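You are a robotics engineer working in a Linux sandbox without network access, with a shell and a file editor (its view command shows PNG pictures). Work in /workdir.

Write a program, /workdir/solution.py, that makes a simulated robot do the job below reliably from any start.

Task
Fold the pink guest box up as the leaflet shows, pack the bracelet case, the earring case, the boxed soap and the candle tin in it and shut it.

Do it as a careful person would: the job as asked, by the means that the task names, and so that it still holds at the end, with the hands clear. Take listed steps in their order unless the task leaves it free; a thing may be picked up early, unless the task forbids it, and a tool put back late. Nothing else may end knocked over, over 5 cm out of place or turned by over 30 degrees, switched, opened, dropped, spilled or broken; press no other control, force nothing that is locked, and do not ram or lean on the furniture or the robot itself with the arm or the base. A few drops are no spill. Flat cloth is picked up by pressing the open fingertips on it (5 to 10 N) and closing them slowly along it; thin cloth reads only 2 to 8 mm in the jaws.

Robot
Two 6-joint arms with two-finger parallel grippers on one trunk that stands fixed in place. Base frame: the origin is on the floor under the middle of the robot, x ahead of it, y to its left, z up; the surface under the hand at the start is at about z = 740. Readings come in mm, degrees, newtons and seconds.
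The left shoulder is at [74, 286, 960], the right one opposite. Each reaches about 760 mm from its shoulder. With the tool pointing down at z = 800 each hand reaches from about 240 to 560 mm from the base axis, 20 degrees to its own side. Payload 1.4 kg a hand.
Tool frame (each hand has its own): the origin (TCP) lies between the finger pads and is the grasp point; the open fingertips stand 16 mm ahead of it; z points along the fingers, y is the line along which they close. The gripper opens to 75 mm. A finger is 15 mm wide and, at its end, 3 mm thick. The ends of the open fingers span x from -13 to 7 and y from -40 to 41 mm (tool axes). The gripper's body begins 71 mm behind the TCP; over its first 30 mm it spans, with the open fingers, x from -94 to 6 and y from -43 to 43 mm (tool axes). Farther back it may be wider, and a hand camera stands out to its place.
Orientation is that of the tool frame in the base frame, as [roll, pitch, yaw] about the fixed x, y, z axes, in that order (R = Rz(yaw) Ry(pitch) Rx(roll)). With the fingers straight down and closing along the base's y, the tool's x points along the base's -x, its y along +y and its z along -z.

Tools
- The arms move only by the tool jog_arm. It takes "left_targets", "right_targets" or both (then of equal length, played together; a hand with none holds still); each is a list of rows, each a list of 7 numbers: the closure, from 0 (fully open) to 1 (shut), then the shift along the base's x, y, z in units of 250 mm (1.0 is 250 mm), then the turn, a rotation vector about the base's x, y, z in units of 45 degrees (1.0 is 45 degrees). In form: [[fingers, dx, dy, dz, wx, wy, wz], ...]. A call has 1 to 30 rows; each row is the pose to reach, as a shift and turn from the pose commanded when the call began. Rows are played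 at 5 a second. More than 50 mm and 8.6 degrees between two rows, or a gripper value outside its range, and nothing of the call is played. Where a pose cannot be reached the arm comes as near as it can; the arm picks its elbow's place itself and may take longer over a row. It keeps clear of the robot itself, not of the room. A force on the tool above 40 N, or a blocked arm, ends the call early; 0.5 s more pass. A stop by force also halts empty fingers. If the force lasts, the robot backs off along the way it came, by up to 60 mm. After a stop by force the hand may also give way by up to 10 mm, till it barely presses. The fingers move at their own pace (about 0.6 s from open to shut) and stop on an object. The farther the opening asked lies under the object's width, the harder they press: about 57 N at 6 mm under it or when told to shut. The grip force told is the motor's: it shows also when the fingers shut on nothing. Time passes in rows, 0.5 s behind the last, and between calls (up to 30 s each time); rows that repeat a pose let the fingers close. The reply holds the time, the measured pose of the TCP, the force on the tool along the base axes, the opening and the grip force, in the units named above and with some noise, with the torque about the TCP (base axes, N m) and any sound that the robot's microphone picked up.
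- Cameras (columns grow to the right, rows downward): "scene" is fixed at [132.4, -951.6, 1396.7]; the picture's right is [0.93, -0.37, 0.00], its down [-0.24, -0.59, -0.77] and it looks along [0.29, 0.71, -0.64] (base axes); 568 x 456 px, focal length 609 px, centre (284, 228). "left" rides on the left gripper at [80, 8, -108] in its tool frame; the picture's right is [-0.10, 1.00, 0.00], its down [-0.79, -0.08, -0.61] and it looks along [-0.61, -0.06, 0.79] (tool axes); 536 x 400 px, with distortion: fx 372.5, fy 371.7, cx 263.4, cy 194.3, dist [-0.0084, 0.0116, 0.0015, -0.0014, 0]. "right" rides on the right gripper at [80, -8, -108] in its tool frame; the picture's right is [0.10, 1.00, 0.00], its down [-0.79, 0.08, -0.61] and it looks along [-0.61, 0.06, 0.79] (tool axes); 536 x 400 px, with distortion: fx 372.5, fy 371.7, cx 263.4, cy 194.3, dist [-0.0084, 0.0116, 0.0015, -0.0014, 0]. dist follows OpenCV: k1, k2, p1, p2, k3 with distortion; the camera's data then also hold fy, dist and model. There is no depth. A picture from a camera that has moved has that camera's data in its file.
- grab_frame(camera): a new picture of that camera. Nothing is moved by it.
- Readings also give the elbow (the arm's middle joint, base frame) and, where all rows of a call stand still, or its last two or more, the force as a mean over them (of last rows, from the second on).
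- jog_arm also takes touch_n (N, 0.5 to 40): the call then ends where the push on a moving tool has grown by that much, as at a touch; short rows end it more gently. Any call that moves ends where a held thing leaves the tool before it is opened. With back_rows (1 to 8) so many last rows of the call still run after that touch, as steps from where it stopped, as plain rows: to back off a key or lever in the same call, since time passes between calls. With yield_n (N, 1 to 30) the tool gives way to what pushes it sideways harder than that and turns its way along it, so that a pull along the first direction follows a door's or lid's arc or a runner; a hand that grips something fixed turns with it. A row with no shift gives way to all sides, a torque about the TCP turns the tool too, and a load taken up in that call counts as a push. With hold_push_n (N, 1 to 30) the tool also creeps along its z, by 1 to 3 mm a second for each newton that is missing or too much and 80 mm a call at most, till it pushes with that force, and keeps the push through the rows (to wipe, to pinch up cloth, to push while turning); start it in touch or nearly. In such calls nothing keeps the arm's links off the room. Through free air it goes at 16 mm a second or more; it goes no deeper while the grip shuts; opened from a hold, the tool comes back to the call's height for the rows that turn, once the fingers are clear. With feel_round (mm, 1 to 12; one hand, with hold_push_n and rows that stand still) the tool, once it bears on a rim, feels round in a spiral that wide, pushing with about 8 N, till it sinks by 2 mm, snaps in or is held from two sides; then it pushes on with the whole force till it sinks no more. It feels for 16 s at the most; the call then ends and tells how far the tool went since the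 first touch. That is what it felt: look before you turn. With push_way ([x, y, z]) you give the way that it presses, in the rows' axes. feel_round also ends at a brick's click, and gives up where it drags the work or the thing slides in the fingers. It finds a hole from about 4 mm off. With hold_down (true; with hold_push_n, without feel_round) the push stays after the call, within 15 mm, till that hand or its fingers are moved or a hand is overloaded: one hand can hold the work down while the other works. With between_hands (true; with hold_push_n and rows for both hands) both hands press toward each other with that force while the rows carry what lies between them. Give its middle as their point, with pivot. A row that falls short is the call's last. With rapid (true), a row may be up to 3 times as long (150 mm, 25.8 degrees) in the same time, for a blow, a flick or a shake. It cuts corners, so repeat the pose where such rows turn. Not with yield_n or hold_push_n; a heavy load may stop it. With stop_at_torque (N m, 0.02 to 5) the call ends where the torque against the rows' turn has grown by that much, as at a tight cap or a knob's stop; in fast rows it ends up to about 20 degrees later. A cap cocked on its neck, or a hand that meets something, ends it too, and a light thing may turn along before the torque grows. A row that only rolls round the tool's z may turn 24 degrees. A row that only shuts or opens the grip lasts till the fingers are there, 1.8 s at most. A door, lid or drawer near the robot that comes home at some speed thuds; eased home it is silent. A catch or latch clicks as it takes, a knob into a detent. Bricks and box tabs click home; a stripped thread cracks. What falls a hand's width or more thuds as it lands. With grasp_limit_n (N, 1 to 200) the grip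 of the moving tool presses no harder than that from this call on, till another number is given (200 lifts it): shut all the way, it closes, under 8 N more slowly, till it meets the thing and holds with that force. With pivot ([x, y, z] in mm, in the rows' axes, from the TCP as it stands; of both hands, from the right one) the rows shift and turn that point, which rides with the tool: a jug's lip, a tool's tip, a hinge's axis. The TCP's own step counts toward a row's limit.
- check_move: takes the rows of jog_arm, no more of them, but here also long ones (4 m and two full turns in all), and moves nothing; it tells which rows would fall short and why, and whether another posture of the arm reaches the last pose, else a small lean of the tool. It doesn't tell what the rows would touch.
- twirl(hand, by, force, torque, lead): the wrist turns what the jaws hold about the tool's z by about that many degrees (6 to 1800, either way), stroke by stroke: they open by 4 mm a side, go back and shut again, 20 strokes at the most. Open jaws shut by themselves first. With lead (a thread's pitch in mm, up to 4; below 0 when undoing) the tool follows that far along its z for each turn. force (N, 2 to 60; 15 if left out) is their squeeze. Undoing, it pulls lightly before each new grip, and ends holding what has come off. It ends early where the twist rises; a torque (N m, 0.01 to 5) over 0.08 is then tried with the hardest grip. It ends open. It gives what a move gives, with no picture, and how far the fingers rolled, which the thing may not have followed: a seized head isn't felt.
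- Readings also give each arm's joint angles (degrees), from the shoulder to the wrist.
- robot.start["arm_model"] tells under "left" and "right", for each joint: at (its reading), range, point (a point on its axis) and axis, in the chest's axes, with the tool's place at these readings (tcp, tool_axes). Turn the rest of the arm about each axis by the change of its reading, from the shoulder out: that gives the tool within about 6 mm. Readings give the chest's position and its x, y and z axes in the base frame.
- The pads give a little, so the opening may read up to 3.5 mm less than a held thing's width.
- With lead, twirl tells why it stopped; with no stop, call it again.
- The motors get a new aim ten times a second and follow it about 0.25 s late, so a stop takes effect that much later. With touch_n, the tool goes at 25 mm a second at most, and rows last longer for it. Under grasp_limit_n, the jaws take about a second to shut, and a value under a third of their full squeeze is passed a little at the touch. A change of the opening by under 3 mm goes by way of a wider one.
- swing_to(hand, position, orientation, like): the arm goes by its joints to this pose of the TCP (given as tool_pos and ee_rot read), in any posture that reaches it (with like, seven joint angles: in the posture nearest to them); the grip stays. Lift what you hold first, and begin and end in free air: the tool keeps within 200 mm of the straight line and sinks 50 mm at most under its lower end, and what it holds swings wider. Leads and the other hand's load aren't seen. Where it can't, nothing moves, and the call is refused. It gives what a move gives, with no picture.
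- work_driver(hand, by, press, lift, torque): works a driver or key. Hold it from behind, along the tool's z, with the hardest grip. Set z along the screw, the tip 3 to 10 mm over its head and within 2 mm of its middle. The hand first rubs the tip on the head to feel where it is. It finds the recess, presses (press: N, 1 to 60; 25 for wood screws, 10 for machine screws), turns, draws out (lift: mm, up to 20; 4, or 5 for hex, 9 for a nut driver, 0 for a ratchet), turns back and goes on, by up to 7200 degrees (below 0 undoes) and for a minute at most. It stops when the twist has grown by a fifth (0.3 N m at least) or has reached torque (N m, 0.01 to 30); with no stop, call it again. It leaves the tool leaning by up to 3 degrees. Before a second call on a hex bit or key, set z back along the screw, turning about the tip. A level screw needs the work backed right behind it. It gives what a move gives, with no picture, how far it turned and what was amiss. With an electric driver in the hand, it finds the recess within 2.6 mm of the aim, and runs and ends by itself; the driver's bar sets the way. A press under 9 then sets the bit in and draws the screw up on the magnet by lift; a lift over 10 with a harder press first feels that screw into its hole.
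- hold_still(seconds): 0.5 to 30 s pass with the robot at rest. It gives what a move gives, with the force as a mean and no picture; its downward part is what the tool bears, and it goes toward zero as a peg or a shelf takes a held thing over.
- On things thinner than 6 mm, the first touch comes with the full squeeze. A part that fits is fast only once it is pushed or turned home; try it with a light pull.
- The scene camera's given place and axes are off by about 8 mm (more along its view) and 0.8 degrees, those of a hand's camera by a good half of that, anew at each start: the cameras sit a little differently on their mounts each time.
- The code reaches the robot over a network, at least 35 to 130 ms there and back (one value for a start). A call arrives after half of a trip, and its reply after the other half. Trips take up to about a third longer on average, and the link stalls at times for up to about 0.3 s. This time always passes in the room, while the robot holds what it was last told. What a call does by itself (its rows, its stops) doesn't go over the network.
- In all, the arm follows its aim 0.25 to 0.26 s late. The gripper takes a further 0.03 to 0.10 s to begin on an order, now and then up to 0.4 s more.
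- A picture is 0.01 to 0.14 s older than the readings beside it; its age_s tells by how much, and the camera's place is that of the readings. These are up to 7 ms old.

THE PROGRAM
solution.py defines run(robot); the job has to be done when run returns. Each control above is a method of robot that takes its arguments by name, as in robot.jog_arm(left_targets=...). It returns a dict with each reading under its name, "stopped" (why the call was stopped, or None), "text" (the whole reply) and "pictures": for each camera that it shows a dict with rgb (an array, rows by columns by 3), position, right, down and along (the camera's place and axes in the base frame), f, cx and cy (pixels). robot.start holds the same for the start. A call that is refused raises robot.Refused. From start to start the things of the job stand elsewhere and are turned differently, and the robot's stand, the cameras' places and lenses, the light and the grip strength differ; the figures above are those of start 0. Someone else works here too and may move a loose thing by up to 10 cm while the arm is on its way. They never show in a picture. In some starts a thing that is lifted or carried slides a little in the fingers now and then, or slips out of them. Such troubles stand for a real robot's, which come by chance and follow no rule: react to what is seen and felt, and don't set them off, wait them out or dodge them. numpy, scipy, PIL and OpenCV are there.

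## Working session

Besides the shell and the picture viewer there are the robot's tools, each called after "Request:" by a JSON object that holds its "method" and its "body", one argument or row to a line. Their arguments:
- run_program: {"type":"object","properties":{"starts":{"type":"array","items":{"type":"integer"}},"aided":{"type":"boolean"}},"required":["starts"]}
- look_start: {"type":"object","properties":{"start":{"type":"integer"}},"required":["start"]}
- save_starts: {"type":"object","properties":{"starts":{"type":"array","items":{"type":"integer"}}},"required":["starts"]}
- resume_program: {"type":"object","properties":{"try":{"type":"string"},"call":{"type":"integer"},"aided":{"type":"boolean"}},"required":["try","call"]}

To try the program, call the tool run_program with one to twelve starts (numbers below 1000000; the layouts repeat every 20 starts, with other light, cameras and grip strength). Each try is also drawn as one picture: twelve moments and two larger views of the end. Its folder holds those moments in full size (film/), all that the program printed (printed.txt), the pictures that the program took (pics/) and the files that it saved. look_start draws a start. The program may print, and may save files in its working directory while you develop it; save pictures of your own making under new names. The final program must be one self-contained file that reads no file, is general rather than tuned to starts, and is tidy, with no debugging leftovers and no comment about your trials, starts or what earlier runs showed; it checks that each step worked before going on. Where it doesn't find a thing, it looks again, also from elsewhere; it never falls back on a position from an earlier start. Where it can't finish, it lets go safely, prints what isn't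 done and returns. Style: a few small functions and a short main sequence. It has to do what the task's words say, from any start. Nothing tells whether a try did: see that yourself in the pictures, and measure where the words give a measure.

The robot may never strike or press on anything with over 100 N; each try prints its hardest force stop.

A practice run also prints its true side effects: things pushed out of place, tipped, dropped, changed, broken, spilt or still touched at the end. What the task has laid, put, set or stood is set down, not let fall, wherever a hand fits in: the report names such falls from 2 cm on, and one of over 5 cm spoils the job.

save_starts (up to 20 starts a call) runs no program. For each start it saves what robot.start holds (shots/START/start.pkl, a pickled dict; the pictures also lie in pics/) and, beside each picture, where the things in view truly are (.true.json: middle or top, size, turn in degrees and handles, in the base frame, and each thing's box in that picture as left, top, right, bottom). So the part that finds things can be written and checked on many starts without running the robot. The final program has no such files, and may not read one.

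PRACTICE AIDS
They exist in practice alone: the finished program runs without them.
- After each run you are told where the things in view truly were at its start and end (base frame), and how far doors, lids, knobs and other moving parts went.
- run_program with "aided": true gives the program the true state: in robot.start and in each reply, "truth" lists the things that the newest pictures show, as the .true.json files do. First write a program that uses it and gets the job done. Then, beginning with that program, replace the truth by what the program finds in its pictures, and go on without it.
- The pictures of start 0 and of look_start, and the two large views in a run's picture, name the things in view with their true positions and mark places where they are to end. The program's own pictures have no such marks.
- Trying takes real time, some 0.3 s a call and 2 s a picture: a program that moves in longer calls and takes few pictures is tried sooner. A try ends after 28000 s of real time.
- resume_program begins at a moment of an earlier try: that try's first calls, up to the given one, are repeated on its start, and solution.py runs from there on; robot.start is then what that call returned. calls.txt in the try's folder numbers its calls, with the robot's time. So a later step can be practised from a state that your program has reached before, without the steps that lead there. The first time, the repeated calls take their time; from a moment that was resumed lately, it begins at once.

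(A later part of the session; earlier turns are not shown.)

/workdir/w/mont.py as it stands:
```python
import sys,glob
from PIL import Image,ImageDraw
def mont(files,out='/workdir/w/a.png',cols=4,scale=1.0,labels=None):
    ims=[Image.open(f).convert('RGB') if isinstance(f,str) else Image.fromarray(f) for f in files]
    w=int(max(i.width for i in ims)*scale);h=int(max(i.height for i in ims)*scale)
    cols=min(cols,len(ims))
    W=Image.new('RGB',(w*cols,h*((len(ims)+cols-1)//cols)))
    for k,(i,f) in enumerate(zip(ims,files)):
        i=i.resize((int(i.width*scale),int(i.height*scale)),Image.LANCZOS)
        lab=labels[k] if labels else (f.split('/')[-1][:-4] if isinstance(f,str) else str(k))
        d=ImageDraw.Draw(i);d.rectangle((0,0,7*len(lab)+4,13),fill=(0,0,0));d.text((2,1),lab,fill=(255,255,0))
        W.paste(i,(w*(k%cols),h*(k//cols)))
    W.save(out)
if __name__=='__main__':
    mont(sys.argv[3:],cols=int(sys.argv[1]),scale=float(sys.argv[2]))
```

```bash
cd /workdir; ls; ls p w runs | head -100; cat solution.py; cat p/a_geom.py
```

```text
p
pics
runs
shots
solution.py
start0
w
p:
a_geom.py
b_arm.py
d_fold.py

runs:
002_start0
003_start17
003_start6
004_start17
005_start17
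006_start17
007_start6
008_start6
009_start6
010_start6
011_start6
012_start6
013_start6
014_start6
015_start6
016_start6
017_start6
018_start6
019_start6
020_start6
021_start6
022_start6
023_start17
024_start17
025_start17
026_start17
027_start17
028_start17
029_start17
030_start17
031_start17
032_start17
033_start17
034_start17
035_start17
036_start17
037_start17
038_start17

w:
C.pkl
__pycache__
a.png
b.png
balls.pkl
cal.py
dev.py
dry.py
feas.py
fold.py
geo.py
kin.py
kin0.py
last.sh
lib.py
lib0.py
mont.py
rect.py
t1.py
t10.py
t11.py
t12.py
t13.py
t2.py
t3.py
t4.py
t5.py
t6.py
t7.py
t8.py
t9.py
tr.py
vis0.py
import sys; sys.path.insert(0,'/workdir/w')
from dev import *
def run(link):
    r=known(link,'003_start17'); L,R=r.left,r.right; P=r.box.place
    if not DRY: restore(r,'037','front')
    else: r.box.bend.update({k:90 for k in PANELS if 'side' in k or k[-3:]=='ear' or k in('front','ridge','inner')}); r.park(L)
    _,(a,),_=r.choose([(L,[Aim(P(0,86,54),down(f),0.)]) for f in (-90,90)])
    r.fly(L,raised(a,66))
    r.move(L,a._replace(rows=3),a._replace(force=-25*Z,rows=5)); tell(r,'ridge',L)
    r.move(L,a._replace(rows=4),raised(a,70)); tell(r,'off',L); r.park(L)
    spots=[(0,-50),(0,-25),(0,0)]
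    fold_over(r,[R],'far wing',(0,20,-20),spots,163)
    fold_over(r,[R],'near wing',(0,20,-20),spots,163); keep(r,'wings')
    fold_over(r,[R],'flap',(0,20,-20),spots,150); keep(r,'flap')
    raise_lid(r); r.park(R); snap(r); tell(r); keep(r,'raised')
"""Folds the pink guest box, packs it and shuts it.

Places are in mm, angles in degrees.  The world frame is that of the flat blank as first
seen: origin on top of the middle of its floor, y toward the front wall, x away from the robot.
"""
from collections import namedtuple
from itertools import product

import cv2
import numpy as np
from scipy import ndimage
from scipy.spatial.transform import Rotation

X, Y, Z = np.eye(3)
NONE = np.zeros(3)


class Failed(Exception):
    """A step could not be done."""


# ---------------------------------------------------------------- geometry

def vec(*values):
    return np.array(values, float)


def norm(v):
    return float(np.linalg.norm(v))


def sin(a):
    return np.sin(np.radians(a))


def cos(a):
    return np.cos(np.radians(a))


def atan2(y, x):
    return np.degrees(np.arctan2(y, x))


def turn(v):
    """Rotation matrix of a rotation vector in degrees."""
    return cv2.Rodrigues(np.radians(np.asarray(v, float)))[0]


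def turn_of(R):
    return np.degrees(Rotation.from_matrix(R).as_rotvec())


def down(yaw=0., tilt=0., toward=0.):
    """Tool pointing down, its camera on the side opposite to yaw, its tip leading by tilt toward an azimuth."""
    return turn(vec(sin(toward), -cos(toward), 0) * tilt) @ turn(Z * yaw) @ np.diag([-1., 1, -1])


# ---------------------------------------------------------------- the blank

def mirrored(half):
    return half + [(-x, y) for x, y in half[::-1]]


def flat_panels():
    """name: (parent, point on its crease, direction away from the parent, outline) in the flat blank."""
    panels = {
        'floor': (None, (0, 0), (0, 1), mirrored([(86.5, -91.6), (86.5, 91.6)])),
        'front': ('floor', (0, 91.6), (0, 1), mirrored([(86.5, 91.6), (86.5, 144.6)])),
        'ridge': ('front', (0, 144.6), (0, 1), mirrored([(84, 144.6), (84, 151.3)])),
        'inner': ('ridge', (0, 151.3), (0, 1), mirrored([(84, 151.3), (81, 202.4), (63, 202.4), (61, 205.4),
                                                         (31, 205.4), (29, 202.4)])),
        'back': ('floor', (0, -91.6), (0, -1), mirrored([(86.5, -144.8), (86.5, -91.6)])),
        'lid': ('back', (0, -144.8), (0, -1), mirrored([(82.2, -318), (82.2, -144.8)])),
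        'flap': ('lid', (0, -318), (0, -1), mirrored([(66, -364.2), (78, -318)]))}
    wing = [(82.2, -149.5), (82.2, -312.5), (127.8, -294.4), (127.8, -198), (115.5, -176.4), (99.8, -157.4)]
    ear = [(89.5, 88), (138, 88), (138, 128), (128, 148.2), (89.5, 148.2)]
    for where, s in (('far', 1), ('near', -1)):
        side = where + ' side'
        panels[side] = ('floor', (s * 86.5, 0), (s, 0),
                        [(s * 86.5, -88), (s * 139.9, -88), (s * 139.9, 88), (s * 86.5, 88)][::s])
        panels[where + ' wing'] = ('lid', (s * 82.2, -245), (s, 0), [(s * x, y) for x, y in wing][::s])
        for end, e in (('front', 1), ('back', -1)):
            panels[f'{where} {end} ear'] = (side, (s * 114, e * 88), (0, e), [(s * x, e * y) for x, y in ear][::s * e])
    return {name: (parent, vec(*at, 0), vec(*out, 0), np.array([(*p, 0.) for p in outline]))
            for name, (parent, at, out, outline) in panels.items()}


PANELS = flat_panels()
CARD = 3.


class Box:
    """Where the blank lies and how far each crease is bent."""

    def __init__(self):
        self.at = np.zeros(3)
        self.yaw = 0.
        self.bend = dict.fromkeys(PANELS, 0.)

    def way(self, *v):
        return turn(Z * self.yaw) @ vec(*v)

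    def place(self, *p):
        return self.at + self.way(*p)

    def frames(self, **bends):
        """name: (R, t) that carry each panel from the flat blank to the world."""
        bend, frames = {**self.bend, **bends}, {None: (turn(Z * self.yaw), self.at)}
        for name, (parent, at, out, _) in PANELS.items():
            R, t = frames[parent]
            fold, hinge = turn(vec(out[1], -out[0], 0) * bend[name]), at - Z * CARD / 2
            frames[name] = R @ fold, t + R @ (hinge - fold @ hinge)
        return frames

    def rims(self, skip=()):
        """Points along the edges of the panels, where they stand up."""
        frames, points = self.frames(), [-1000 * Z]
        for name, (_, _, _, outline) in PANELS.items():
            if name not in skip:
                R, t = frames[name]
                for a, b in zip(outline, np.roll(outline, -1, 0)):
                    points.append(np.linspace(a, b, int(norm(b - a) / 10) + 2) @ R.T + t)
        points = np.vstack(points)
        return points[abs(points[:, 2]) > 22]
```

```bash
cd /workdir; cat p/b_arm.py
```

```text
# ---------------------------------------------------------------- the arms

LOWEST, HIGHEST = vec(-148, -88, 2, -88, 2, -118), vec(173, 118, 175, 88, 178, 118)
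STIFFNESS = vec(1.35, 1.35, 1.35, .2, .2, .2)  # N m per degree
LASH = vec(.155, .03, .03, .07, .04, .04)  # how far a joint trails its reading
TIP = vec(0, 0, 15.5)
OPEN = 75.
# Balls that cover an arm: link, centre, radius, and 1 for a pair on the fingers, 2 for a fixed pair.
BALLS = [(6, 5, 4, 13, 1, 1), (6, -5, 17, -13, 1, 1), (6, 2, 21, -45, 6, 1), (6, -24, 14, -34, 1, 1),
         (6, -69, 15, -47, 4, 1), (6, -23, 21, -67, 3, 1), (6, 1, 32, -76, 4, 2), (6, -83, 35, -83, 5, 2),
         (6, -40, 37, -86, 5, 2), (6, -42, 0, -135, 24, 0), (6, -45, 0, -152, 30, 0), (6, 90, 0, -118, 8, 0),
         (6, 35, 0, -111, 8, 0), (4, -60, 0, 0, 35, 0), (4, 0, 0, -5, 32, 0), (3, 8, 0, 8, 43, 0),
         (2, 0, 0, 0, 45, 0)] + [(2, -60, 0, z, 34, 0) for z in (50, 100, 150, 200)]
BALLS = np.array([(link, x, y * s, z, r, s * (pair == 1)) for link, x, y, z, r, pair in BALLS
                  for s in ((1, -1) if pair else (1,))], float)
RADII = BALLS[:, 4]

# What a hand is to do: the place midway between its fingertips, its orientation and opening, the force
# that it exerts and where along the closing line, and in how many rows it gets there (0: by the distance).
Aim = namedtuple('Aim', 'p R width force lever rows', defaults=(OPEN, NONE, 0., 0))


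class Arm:
    """Kinematics of one arm, with the errors of its readings as calibrated."""

    def __init__(self, name):
        self.name, self.sign = name, 1. if name == 'right' else -1.
        s = self.sign
        self.axes = np.array([Z * s, Y, Y, Y, X * s, Z * s])
        self.pivots = np.array([[60, 0, 960], [80, 0, 960], [80, 0, 1224], [20, 0, 1469], [20, 0, 1543],
                                [20, 0, 1578], [64, 0, 1709.3]]) - Y * 300 * s
        self.base = np.eye(3), np.zeros(3)
        self.errors = np.zeros(24)  # base shift and turn, joint offsets, camera shift and turn, sag
        self.travel = np.zeros(6)
        self.q = self.aim = None

    def links(self, q):
        """Orientation and origin of each link, the tool last, in the base frame."""
        R, t, Rs, ts = np.eye(3), NONE, [], []
        for axis, pivot, angle in zip(self.axes, self.pivots, q - vec(0, 0, 0, 0, 90, 0)):
            ts.append(R @ pivot + t)
            R = R @ turn(axis * angle)
            t = ts[-1] - R @ pivot
            Rs.append(R)
        return np.array(Rs + [R]), np.array(ts + [R @ self.pivots[6] + t])

    def pose(self, q):
        Rs, ts = self.links(q)
        return ts[6], Rs[6]

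    def angles(self, p, R):
        """Joint angles for a pose of the TCP in the base frame, and the reach that is left."""
        x, y, z = p - R @ vec(44, 0, 166.3) - self.pivots[0]
        M = turn(-Z * atan2(y, x)) @ R
        pitch = atan2(M[0, 2], M[2, 2]) % 360
        r, z = np.hypot(x, y) - 20 - 74 * sin(pitch), z - 74 * cos(pitch)
        elbow = np.degrees(np.arccos(np.clip((r * r + z * z - 264 ** 2 - 252.24 ** 2) / (2 * 264 * 252.24), -1, 1)))
        shoulder = atan2(r, z) - atan2(252.24 * sin(elbow), 264 + 252.24 * cos(elbow))
        q = vec(self.sign * atan2(y, x), shoulder, elbow + 13.76, pitch - shoulder - elbow - 13.76,
                90 - self.sign * np.degrees(np.arcsin(np.clip(M[1, 2], -1, 1))), self.sign * atan2(M[1, 0], M[1, 1]))
        return q, 512 - np.hypot(r, z)

    def torques(self, q, loads):
        """Joint torques of forces, given as (last joint that bears it, place, force)."""
        Rs, ts = self.links(q)
        axes, torques = np.einsum('kij,kj->ki', Rs[:6], self.axes), np.zeros(6)
        for last, place, force in loads(Rs, ts):
            torques[:last + 1] += (np.cross(force, axes) * (place - ts[:6])).sum(1)[:last + 1] / 1000
        return torques

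    def weight(self, q):
        return self.torques(q, lambda Rs, ts: [
            (1, (ts[1] + ts[2]) / 2, -12.75 * Z), (2, (ts[2] + ts[3]) / 2, -9.81 * Z), (3, ts[3], -3.92 * Z),
            (4, ts[4], -3.92 * Z), (5, ts[6] + Rs[6] @ vec(-44, 0, -100), -7.85 * Z)])

    def to_world(self, errors=None):
        e = self.errors if errors is None else errors
        R = turn(e[3:6]) @ self.base[0].T
        return R, e[:3] - R @ self.base[1]

    def tool(self, q, travel=0., errors=None, weight=None):
        """Where the tool truly is in the world at these readings."""
        e = self.errors if errors is None else errors
        p, R = self.pose(q + e[6:12] + e[18:] * (self.weight(q) if weight is None else weight) - LASH * travel)
        B, t = self.to_world(e)
        return B @ p + t, B @ R

    def solve(self, aim):
        """True joint angles at an aim, those to command for it, and the room left to the arm's limits."""
        B, t = self.to_world()
        true, reach = self.angles(B.T @ (aim.p - aim.R @ TIP - t), B.T @ aim.R)
        q = true - self.errors[6:12]
        q = q - self.errors[18:] * self.weight(q)
        if aim.force.any():
            point = TIP + Y * aim.lever
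            q = q + self.torques(true, lambda Rs, ts: [(5, ts[6] + Rs[6] @ point, B.T @ aim.force)]) / STIFFNESS
        return true, q, min(3 * reach, 3 * min((q - LOWEST).min(), (HIGHEST - q).min(), q[2] - 22))

    def balls(self, q, width):
        Rs, ts = self.links(q)
        link = BALLS[:, 0].astype(int)
        return np.einsum('kij,kj->ki', Rs[link], BALLS[:, 1:4] + BALLS[:, 5:] * Y * width / 2) + ts[link]

    def survey(self, aims, things=None):
        """The room that the arm has by itself through these aims, and its balls as it lies and as commanded."""
        room, balls = 99., []
        B, t = self.to_world()
        for aim in aims:
            true, q, slack = self.solve(aim)
            if slack < 0:
                return slack - 100, None
            pair = np.array([self.balls(true, aim.width), self.balls(q, aim.width)])
            torso = np.hypot(np.maximum(pair[..., 0] - 155, 0), np.maximum(abs(pair[..., 2] - 823) - 39, 0))
            x, _, z = (pair[0] @ B.T + t).T
            leaflet = (245 - x) * cos(20) + z * sin(20)
            room = min(room, slack + 5, (torso - RADII).min() - 12, (leaflet - RADII).min() - 8,
                       (z - RADII)[BALLS[:, 5] == 0].min() - 8)
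            if things is not None:
                room = min(room, hand_gap(aim, things) + 5)
            balls.append(pair)
        return room, np.array(balls)


def hand_gap(aim, points):
    """Least distance from the fingers, the gripper's body and the camera to some points."""
    x, y, z = ((points - aim.p) @ aim.R + TIP).T
    up, out = 15.5 - z, abs(y) - aim.width / 2
    finger = np.max([-up, x - 7, (-x - 6 - .93 * up) * .73, -out, out - np.maximum(2 + .16 * up, .37 * up - 1.2),
                     up - 87], 0)
    body = np.max([z + 71, -z - 230, x - 6, -94 - x, abs(y) - 45], 0)
    camera = np.max([z + 88, -z - 145, x - 105, -x, abs(y) - 32], 0)
    return min(finger.min(), body.min(), camera.min())


def arm_gap(a, b):
    """Least distance between two arms, each given by its balls at several aims."""
    gaps = np.linalg.norm(a[:, None, :, :, None] - b[None, :, :, None], axis=-1) - RADII[:, None] - RADII
    return gaps.min() - 14


def between(a, b, t):
    return Aim(a.p + (b.p - a.p) * t, turn(turn_of(b.R @ a.R.T) * t) @ a.R, a.width + (b.width - a.width) * t,
               a.force + (b.force - a.force) * t, a.lever + (b.lever - a.lever) * t)


def raised(aim, height):
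    return aim._replace(p=vec(*aim.p[:2], max(aim.p[2], height)), force=NONE, rows=0)


class Robot:
    """Moves the two arms by aims in the world frame."""

    def __init__(self, link):
        self.link, self.reading = link, link.start
        self.left, self.right = Arm('left'), Arm('right')
        self.box = Box()
        self.items = {}
        self.clicks = 0
        self.clear = 90.  # height at which the fingertips pass over everything
        for arm in (self.left, self.right):
            self.settle(arm)

    def other(self, arm):
        return self.left if arm is self.right else self.right

    def width(self, arm):
        return self.reading[arm.name + '_width']

    def joints(self, arm):
        R = Rotation.from_euler('xyz', self.reading[arm.name + '_ee_rot'], degrees=True).as_matrix()
        return arm.angles(vec(*self.reading[arm.name + '_tool_pos']), R)[0]

    def now(self, arm):
        p, R = arm.tool(self.joints(arm), arm.travel)
        return Aim(p + R @ TIP, R, min(OPEN, self.width(arm)))

    def settle(self, arm):
        """Takes the measured pose as the commanded one."""
        arm.q, arm.aim = self.joints(arm), self.now(arm)

    def play(self, arm, rows, **options):
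        """Plays rows of (joint angles, opening), cut to the length that the robot takes."""
        steps, q, longest = [], arm.q, 2.8 if options.get('rapid') else 1
        for goal, width in rows:
            (p0, R0), (p1, R1) = arm.pose(q), arm.pose(goal)
            n = int(max(norm(p1 - p0) / 42, norm(turn_of(R1 @ R0.T)) / 7.6) / longest) + 1
            steps += [(q + (goal - q) * k / n, width) for k in range(1, n + 1)]
            q = goal
        for first in range(0, len(steps), 30):
            (p0, R0), targets = arm.pose(arm.q), []
            for q, width in steps[first:first + 30]:
                p, R = arm.pose(q)
                targets.append([float(np.clip(1 - width / OPEN, 0, 1)), *((p - p0) / 250).tolist(),
                                *(turn_of(R @ R0.T) / 45).tolist()])
                arm.travel, arm.q = np.clip(arm.travel + (q - arm.q) / .4, -1, 1), q
            self.reading = self.link.jog_arm(**{arm.name + '_targets': targets}, **options)
            self.clicks += self.reading['text'].count('click')
            if self.reading['stopped'] or 'out of reach' in self.reading['text']:
                self.settle(arm)
                raise Failed(f'the {arm.name} arm was held up')

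    def trace(self, arm, start, aims, pace=14):
        """Rows along straight lines through the aims."""
        rows = []
        for aim in aims:
            n = aim.rows or int(max(norm(aim.p - start.p) / pace, norm(turn_of(aim.R @ start.R.T)) / 7.5,
                                    norm(aim.force - start.force) / 6) + 1)
            for k in range(1, n + 1):
                step = between(start, aim, k / n)
                _, q, slack = arm.solve(step)
                if slack < -8:
                    raise Failed(f'the {arm.name} arm does not reach')
                rows.append((q, step.width))
            start = aim
        return rows

    def move(self, arm, *aims, pace=14, **options):
        rows = self.trace(arm, arm.aim, aims, pace)
        arm.aim = aims[-1]._replace(rows=0)
        self.play(arm, rows, **options)

    def shut(self, arm, force, *aims):
        """Shuts the jaws with a limited force, moving through the aims or else at rest."""
        rows = self.trace(arm, arm.aim, aims or [arm.aim._replace(rows=3)])
        arm.aim = (aims[-1] if aims else arm.aim)._replace(width=0., rows=0)
        self.play(arm, [(q, 0.) for q, _ in rows], grasp_limit_n=force)

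    def wait(self, seconds):
        self.reading = self.link.hold_still(seconds=seconds)

    def lying(self, arm):
        """The balls of an arm as it stands."""
        return np.array([[arm.balls(arm.solve(arm.aim)[0], arm.aim.width), arm.balls(arm.q, arm.aim.width)]])

    def fly(self, arm, aim, over=None):
        """Up, across by the joints and down to the aim; round the other arm if that is in the way."""
        over = self.clear if over is None else over
        start, end = self.highest(arm, arm.aim, over), self.highest(arm, aim, over)
        away, best = -Y * arm.sign, None
        for detour in (0, 60, 120):
            stops = [start] + [a._replace(p=a.p + away * detour) for a in (start, end) if detour] + [end]
            qs = [arm.solve(a)[1] for a in stops]
            way = [a + (b - a) * t for a, b in zip(qs, qs[1:]) for t in np.linspace(0, 1, 9)]
            room = arm_gap(np.array([[arm.balls(q, OPEN)] * 2 for q in way]), self.lying(self.other(arm)))
            if best is None or room > best[0] + 3:
                best = room, qs
            if room > 0:
                break
        loose = [arm.aim._replace(force=NONE)] if arm.aim.force.any() else []
        rows = self.trace(arm, arm.aim, loose + [start], 28) if start.p[2] > arm.aim.p[2] + 1 or loose else []
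        rows += [(q, aim.width) for q in best[1][1:]]
        if end.p[2] > aim.p[2] + 1:
            rows += self.trace(arm, end, [aim._replace(rows=0)], 22)
        arm.aim = aim._replace(rows=0)
        self.play(arm, rows)

    @staticmethod
    def highest(arm, aim, height):
        """The aim raised to a height, or as near to it as the arm reaches."""
        while arm.solve(raised(aim, height))[2] < 0 and height > aim.p[2]:
            height -= 8
        return raised(aim, height)

    def park(self, arm):
        self.fly(arm, Aim(self.box.at + vec(-40, -250 * arm.sign, max(130, self.clear)), down(), arm.aim.width))

    def things(self, skip=()):
        """Points that a hand has to keep off."""
        return np.vstack([self.box.rims(skip)] + [item.rim() for item in self.items.values()])

    def choose(self, plans, things=None, holds=None):
        """Of plans, given as (arm, aims), the one that leaves most room; with holds, also the other hand's aim."""
        best, others = (-np.inf, None, None, None), {}
        for rank, (arm, aims) in enumerate(plans):
            if best[0] > 18 - .01 * rank:
                break
            other = self.other(arm)
            room, balls = arm.survey(aims[::max(1, len(aims) // 6)] + aims[-1:], things)
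            if arm not in others and room > -50:
                near = self.things()
                others[arm] = ([(*other.survey([aim], near), aim) for aim in holds(other)] if holds
                               else [(99., self.lying(other), None)])
            for place, (own, hold_balls, hold) in enumerate(others.get(arm, ())):
                cost = .01 * (rank + place)
                if min(room, own, 18) - cost > max(best[0], -50):
                    score = min(room, own, arm_gap(balls, hold_balls), 18) - cost
                    if score > best[0]:
                        best = score, arm, aims, hold
        note('room', best[1] and best[1].name, round(best[0], 2))
        if best[0] < -8:
            raise Failed('the hands have no room')
        return best[1:]
```

```bash
cd /workdir; cat p/d_fold.py; cat w/dev.py; cat w/last.sh
```

```text
# ---------------------------------------------------------------- folding

KEEPS = .58  # share of its bend that a crease keeps


def crease(box, name, along):
    """A point on a panel's crease, the level direction away from it, and the panel's length."""
    parent, at, out, outline = PANELS[name]
    R, t = box.frames()[parent]
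    length = 51. if name == 'inner' else ((outline - at) @ out).max()
    return R @ (at + abs(np.cross(out, Z)) * along) + t, R @ out, length


def slope(box, name):
    return box.bend[name] + (box.bend['ridge'] + box.bend['front'] if name == 'inner' else 0)


def holds_at(box, spots):
    """Ways for a hand to press the blank down, on spots given as (x, y toward the hand's own side)."""
    def holds(arm):
        return [Aim(box.place(x, -y * arm.sign, 0), down(yaw * arm.sign, tilt, toward * arm.sign), 0., -20 * Z)
                for (x, y), tilt, toward, yaw in product(spots, (20, 32, 44), (90, 55), (0, 50, 90))]
    return holds


def press(robot, arm, hold):
    loose = hold._replace(force=NONE)
    robot.fly(arm, raised(hold, 12))
    robot.move(arm, loose._replace(rows=2), hold)


def flick_aims(box, name, along, face, top):
    """One fingertip presses inside the crease, the other squeezes the edge, and the hand tilts about the first."""
    at, out, length = crease(box, name, along)
    upright = down(atan2(out[1], out[0]) + face)
    s, edge = -np.sign(upright[:, 1] @ out), length * cos(slope(box, name))
    inside = min(67 - edge, 20)

    def aim(z, tilt, width, force, rows):
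        R = turn(np.cross(out, Z) * tilt) @ upright
        return Aim(at - out * inside + Z * z - R[:, 1] * s * width / 2, R, width, -force * Z,
                   s * (width / 2 - 6.5 * (tilt < 0)), rows)

    span = edge + inside
    return [aim(15, -2.5, OPEN, 0, 0), aim(0, -2.5, OPEN, 0, 3), aim(0, -2.5, OPEN, 18, 3), aim(0, -2.5, span, 18, 3),
            *[aim(0, tilt, span - tilt / 5, 18, 1) for tilt in (top * .27, top * .63, top)],
            aim(0, top * .7, span - 6, 18, 2), aim(0, 15, OPEN, 18, 3), aim(0, 5, OPEN, 0, 3)]


def lift_edge(robot, arms, name, alongs, top=33):
    """Bends a flat panel up until a finger can get at its edge."""
    box = robot.box
    for _ in range(7):
        plans = [(arm, flick_aims(box, name, -along * arm.sign, face * arm.sign, top))
                 for arm, along, face in product(arms, alongs, (90, -90))]
        arm, aims, _ = robot.choose(plans, robot.things(PANELS))
        robot.fly(arm, aims[0], 0 if norm(arm.aim.p - aims[0].p) < 35 and arm.aim.R[:, 1] @ aims[0].R[:, 1] > .8 else None)
        robot.move(arm, *aims[1:3])
        robot.shut(arm, 13, aims[3])
        arm.aim = aims[3]
        robot.play(arm, [(q, 0.) for q, _ in robot.trace(arm, aims[3], aims[4:7])], rapid=True)
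        tell(robot, 'top')
        robot.wait(1.5)
        caught, arm.aim = robot.width(arm) > 32, aims[6]._replace(width=robot.width(arm))
        tell(robot, 'held', arm)
        robot.move(arm, aims[7]._replace(width=min(OPEN, arm.aim.width + 4)), *aims[8:])
        box.bend[name] = 24. if caught else 7.
        see(robot, arm)
        if slope(box, name) > 16:
            return arm
    raise Failed(f'the {name} would not come up')


def push_aim(at, out, length, angle, R, finger, deep, force, width=OPEN):
    """A fingertip, `finger` mm from the hand's middle along `out`, pushes a panel that stands at an angle."""
    along, normal = out * cos(angle) + Z * sin(angle), Z * cos(angle) - out * sin(angle)
    on_face = np.clip((angle - 70) / 40, 0, 1)
    point = (length * along - deep * Z) * (1 - on_face) + ((length - 10) * along - CARD / 2 * normal) * on_face
    s = np.sign(R[:, 1] @ out)
    return Aim(at - Z * CARD / 2 + point - R[:, 1] * s * finger, R, width,
               force * normal - np.interp(angle, [0, 30, 70, 100], [7, 5, 2, 0]) * along, s * finger, 1)


def sweep_aims(box, name, along, face, top):
    """The pad of the outer finger pushes a raised panel over, and eases it back."""
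    at, out, length = crease(box, name, along)
    R, first = down(atan2(out[1], out[0]) + face), box.bend[name]

    def aim(angle, share=1.):
        shove = np.interp(angle, [138, 155], [0, 13]) if 'side' in name else 0
        pushing = push_aim(at, out, length, angle, R, OPEN / 2, 12, 1 + angle / 26 + shove)
        return pushing._replace(force=pushing.force * share)

    start = aim(first, 0)
    return ([start._replace(p=start.p + out * 8), start, aim(first)._replace(rows=3)]
            + [aim(a) for a in (*np.arange(first, 60, 5), *np.linspace(62, top - 14, int(top / 7) - 10),
                                *np.linspace(top - 10, top, 4))]
            + [aim(top * (1 + share) / 2, share) for share in np.linspace(1, 0, 8)])


def fold_over(robot, arms, name, alongs, spots, top):
    """Folds a flat panel far over and holds it there, so that it springs back to upright."""
    box = robot.box
    arm = lift_edge(robot, arms, name, alongs)
    for _ in range(3):
        plans = [(arm, sweep_aims(box, name, -along * arm.sign, face * arm.sign, top))
                 for along, face in product(alongs, (90, -90))]
        arm, aims, hold = robot.choose(plans, robot.things(PANELS), holds_at(box, spots))
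        robot.fly(arm, aims[0], 0 if norm(arm.aim.p - aims[0].p) < 40 and arm.aim.R[:, 1] @ aims[0].R[:, 1] > .8 else None)
        press(robot, robot.other(arm), hold)
        robot.move(arm, *aims[1:-7])
        tell(robot, 'top', arm)
        robot.wait(4)
        tell(robot, 'held')
        robot.move(arm, *aims[-7:])
        box.bend[name] = top * KEEPS
        robot.park(robot.other(arm))
        see(robot, arm)
        if box.bend[name] > top * KEEPS - 9:
            return arm
    raise Failed(f'the {name} would not stay up')


def ear_aims(box, name, face, first, top):
    """The jaws pinch an ear from above, turn it far in and bring it back to square."""
    side, end = np.sign(PANELS[name][1][:2])

    def aim(angle, width=0.):
        spin = side * end * angle
        return Aim(box.place(side * 88, end * 88, 33) + turn(Z * spin) @ box.way(0, end * 36, 0),
                   down(box.yaw + face + spin), width, rows=1)

    now = box.bend[name]
    start = aim(now + first, 45.)._replace(p=aim(now).p + box.way(side * 4, 0, 0))
    return ([start] + [aim(a) for a in np.linspace(now + first, top, int((top - now - first) / 7.4) + 2)]
            + [aim(a) for a in np.linspace(top, top * KEEPS, 10)[1:]])


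def fold_ears(robot, arm, end, spots, top):
    box, other = robot.box, robot.other(arm)
    for name in (f'far {end} ear', f'near {end} ear'):
        for _ in range(3):
            plans = [(arm, ear_aims(box, name, face, first, top)) for first, face in product(range(0, 70, 8), (90, -90))]
            try:
                _, aims, hold = robot.choose(plans, holds=None if other.aim.force.any() else holds_at(box, spots))
            except Failed:
                robot.park(other)
                _, aims, hold = robot.choose(plans, holds=holds_at(box, spots))
            if hold:
                robot.fly(arm, raised(aims[0], robot.clear))
                press(robot, other, hold)
            robot.fly(arm, aims[0])
            robot.shut(arm, 20, aims[1]._replace(rows=4))
            robot.move(arm, *aims[2:-9])
            tell(robot, 'top', arm)
            robot.wait(3.5)
            robot.move(arm, *aims[-9:], aims[-1]._replace(width=24.), aims[-1]._replace(width=24.))
            box.bend[name] = top * KEEPS
            see(robot, arm)
            if box.bend[name] > top * KEEPS - 11:
                break
        else:
            raise Failed(f'the {name} would not stay in')
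    robot.park(arm)
    robot.park(other)


def carry_box(robot, arm, shift):
    """Pinches the far side and slides the blank."""
    box = robot.box
    plans = [(arm, [Aim(box.place(91, y, 28) + d, down(box.yaw + face), 36.) for d in (NONE, shift)])
             for y, face in product((-55, -20, 20), (90, -90))]
    _, (start, end), _ = robot.choose(plans)
    robot.fly(arm, start)
    robot.shut(arm, 20)
    robot.move(arm, end._replace(width=0.), end._replace(width=0., rows=1), end._replace(rows=2), pace=8)
    box.at = box.at + shift
    see(robot, arm)


def roll_aims(box, x, face):
    """One fingertip rolls the inner wall up and over while the other stands the front wall up; then they squeeze."""
    out, first, hinge = box.way(0, 1, 0), slope(box, 'inner'), box.place(x, 91.6, 0)
    # bend of the front wall and of the roll, tilt and opening of the hand, force on the inner and on the front wall
    stages = np.array([(0, first, 0, 0, .6, 0), (6, 36, 3, 0, 1, 0), (14, 48, 12, 0, 1.3, 0), (24, 58, 25, 0, 1.7, 0),
                       (35, 66, 38, 25, 2.5, 0), (50, 66, 44, 58, 2, 0), (68, 60, 44, 57, 1.2, 1.2),
                       (81, 58, 44, 56, 1, 2), (82, 80, 30, 54, 2, 1), (83, 105, 8, 52, 4, 1),
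                       (85, 132, 0, 42, 5, 3), (88, 160, 0, 24, 5, 5)])
    aims = []
    for k in np.arange(0, len(stages) - .9, 1 / 3):
        wall, roll, tilt, width, inner, front = (np.interp(k, range(len(stages)), column) for column in stages.T)
        roll, R = max(roll, first), down(box.yaw + face, tilt, box.yaw - 90)
        ridge = hinge + 53 * (out * cos(wall) + Z * sin(wall)) + 6.7 * (out * cos(wall + roll / 2) + Z * sin(wall + roll / 2))
        aim = push_aim(ridge, out, 52, wall + roll, R, -width / 2 - np.interp(k, [0, 8, 10], [4, 2, 0]), 10, inner, width)
        aims.append(aim._replace(force=aim.force * (.6 if k < 4 else 1) + front * (Z * cos(wall) - out * sin(wall))))
    start = aims[0]._replace(force=NONE)
    return [start._replace(p=start.p + out * 8), start, aims[0]._replace(rows=2)] + aims


def lock_front(robot, arm):
    """Squeezes the double wall at its foot and drags the tabs down into their slots."""
    box, R = robot.box, arm.aim.R
    x = (arm.aim.p - box.at) @ box.way(1, 0, 0)
    deep, grip = Aim(box.place(x, 79, 0), R, 32., -20 * Z, rows=6), Aim(box.place(x, 88, 11), R, 0., rows=4)
    robot.move(arm, deep, deep._replace(rows=1), deep._replace(p=deep.p + Z * 11, force=NONE, rows=4))
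    clicks = robot.clicks
    for _ in range(3):
        robot.shut(arm, 200, grip, grip)
        tell(robot, 'shut', arm)
        robot.shut(arm, 7, grip, grip, grip._replace(p=box.place(x, 88, 2), force=-22 * Z, rows=7))
        tell(robot, 'down', arm)
        robot.shut(arm, 7, grip._replace(p=box.place(x, 88, 4)))
        if robot.clicks >= clicks + 2:
            return True
        robot.shut(arm, 5, grip._replace(force=10 * Z))
    return False


def fold_front(robot):
    box, arm = robot.box, robot.left
    if slope(box, 'inner') < 12:
        lift_edge(robot, [arm], 'inner', (-15, 10))
    plans = [(arm, roll_aims(box, x, face)) for x, face in product((-15, 10), (0, 180))]
    _, aims, hold = robot.choose(plans, robot.things(PANELS), holds_at(box, [(-15, 55), (-15, 40), (-15, 70)]))
    robot.fly(arm, aims[0])
    press(robot, robot.right, hold)
    robot.move(arm, *aims[1:])
    tell(robot, 'rolled', arm)
    lock_front(robot, arm)
    robot.move(arm, arm.aim._replace(width=OPEN, rows=4))
    box.bend.update(front=90., ridge=82., inner=98.)
    robot.park(robot.right)
    see(robot, arm)


def raise_aims(box, side, lean):
    """The jaws pinch a wing lightly, as a pivot, and swing the lid up until the back wall stands."""
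    def aim(k, width=0.):
        R, t = box.frames(back=88 * k, lid=-24 * k)['lid']
        return Aim(R @ vec(side * 82.2, -255, 22) + t, down(box.yaw + 90, lean * (2 * k - 1), box.yaw - 90), width)

    return [aim(0, 36.)] + [aim(k) for k in np.linspace(0, 1, 13)]


def raise_lid(robot):
    box, arm = robot.box, robot.right
    plans = [(arm, raise_aims(box, side, lean)) for lean, side in product((12, 0), (1, -1))]
    _, aims, hold = robot.choose(plans, holds=holds_at(box, [(0, 40), (0, 10)]))
    robot.fly(arm, aims[0])
    press(robot, robot.left, hold)
    robot.shut(arm, 12)
    robot.move(arm, *aims[2:-1], aims[-1]._replace(force=box.way(0, 3, -2)))
    tell(robot, 'up', arm)
    robot.wait(3.5)
    robot.move(arm, *aims[-2:7:-1], aims[8]._replace(width=36., rows=3))
    tell(robot, 'rest', arm)
    box.bend.update(back=48., lid=-10.)
    robot.clear = 205.
    robot.park(robot.left)
    see(robot, arm)
"""development harness: the parts in p/, with truth in place of sight"""
import os,sys,pickle,glob
sys.path.insert(0,'/workdir/w')
for f in sorted(glob.glob('/workdir/p/*.py')): exec(compile(open(f).read(),f,'exec'))
np.set_printoptions(precision=1,suppress=True,linewidth=160)
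LOG=open('log.txt','a') if 'runs' in os.getcwd() else sys.stdout
def note(*a): print(*a,file=LOG,flush=True)
NAMES={'right side':'near side','left side':'far side','right front ear':'near front ear','left front ear':'far front ear','right back ear':'near back ear','left back ear':'far back ear','front wall':'front','wall top':'ridge','inner wall':'inner','back wall':'back','lid':'lid','right lid wing':'near wing','left lid wing':'far wing','lid flap':'flap'}
AB={'near side':'Sn','far side':'Sf','near front ear':'Efn','far front ear':'Eff','near back ear':'Ebn','far back ear':'Ebf','front':'F','ridge':'T','inner':'I','back':'B','lid':'L','near wing':'Wn','far wing':'Wf','flap':'P'}
MEM={}; CALLS=[0]; PICS=[]
class Spy:
    def __init__(s,r): s.r=r; s.start=r.start; s.Refused=r.Refused; s.fresh=set(); s.keep(r.start)
    def keep(s,o):
        if o.get('truth'): MEM.update({t['name']:t for t in o['truth']}); s.fresh={t['name'] for t in o['truth']}
        extra=[l for l in o.get('text','').split('\n') if l and not l.startswith(('t:','left_','right_','chest','left joints','right joints'))]
        if extra and o is not s.start and not o.get('pictures'): note('   !',CALLS[0],extra)
        return o
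    def __getattr__(s,k):
        def f(**kw):
            CALLS[0]+=1; return s.keep(getattr(s.r,k)(**kw))
        return f
def true_box(robot):
    B,c=robot.true_base; t=MEM['pink guest box']; at=B.T@(vec(*t['centre'])-c); yaw=(t['yaw']-atan2(B[1,0],B[0,0]))%360-180
    return at,yaw,t['tilt'],{v:MEM['pink guest box '+k]['now'] for k,v in NAMES.items() if 'pink guest box '+k in robot.link.fresh}
def tell(robot,tag='',arm=None):
    if DRY or 'pink guest box' not in MEM: return
    at,yaw,tilt,b=true_box(robot); s=''
    if arm: n=robot.now(arm); s=f"| {arm.name[0]} {n.p} off {n.p-arm.aim.p} rot {turn_of(n.R@arm.aim.R.T)} w {n.width:.0f}"
    note(CALLS[0],tag,at[:2].round(0),f'{yaw:.0f}',tilt,' '.join(f'{AB[k]}={v:.0f}' for k,v in b.items() if abs(v)>1.5),s)
DRY='/tmp' in os.getcwd()
def see_true(robot,arm=None):
    if DRY: return
    at,yaw,tilt,b=true_box(robot); robot.box.at=at*[1,1,0]; robot.box.yaw=yaw; robot.box.bend.update(b); tell(robot,'see')
see=see_true
def known(link,key):
    import cal
    C=pickle.load(open('/workdir/w/C.pkl','rb')); link=Spy(link)
    if 'left_tool_pos' not in link.start: link.start=link.hold_still(seconds=.5)
    r=Robot(link)
    for a in (r.left,r.right):
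        c=C[key,a.name]; a.base=c.B,c.c; a.errors=c.x; r.settle(a)
    r.true_base=c.B,c.c
    if DRY: at,yaw,_,_=true_box(r); r.box.at=at*[1,1,0]; r.box.yaw=yaw
    see(r); return r
def snap(robot,cam='scene'):
    if not DRY: robot.link.grab_frame(camera=cam)
def keep(robot,tag='end'):
    pickle.dump((CALLS[0],dict(MEM),robot.box.__dict__,robot.clear,[{**a.__dict__,'aim':tuple(a.aim)} for a in (robot.left,robot.right)]),open(f'state_{tag}.pkl','wb')); note('KEPT',tag,CALLS[0])
def restore(robot,run,tag):
    n,m,b,robot.clear,arms=pickle.load(open(glob.glob(f'/workdir/runs/{run}_*/state_{tag}.pkl')[0],'rb')); CALLS[0]=n; robot.box.__dict__.update(b)
    for k,v in m.items(): MEM.setdefault(k,v)
    for a,d in zip((robot.left,robot.right),arms): a.__dict__.update(d); a.aim=Aim(*a.aim)
    see(robot)
#!/bin/bash
# last.sh [cols scale [nth]] : log and montage of the newest run
cd /workdir; r=$(ls -d runs/* | sort -V | tail -1); echo $r; cat $r/log.txt | tail -${TAILN:-70}; grep -A30 Traceback $r/printed.txt | tail -8
f=$(ls $r/pics/*.png | grep -v '/000_' | tail -${3:-16}); [ -n "$f" ] && python3 w/mont.py ${1:-4} ${2:-0.7} $f; date +%T
```

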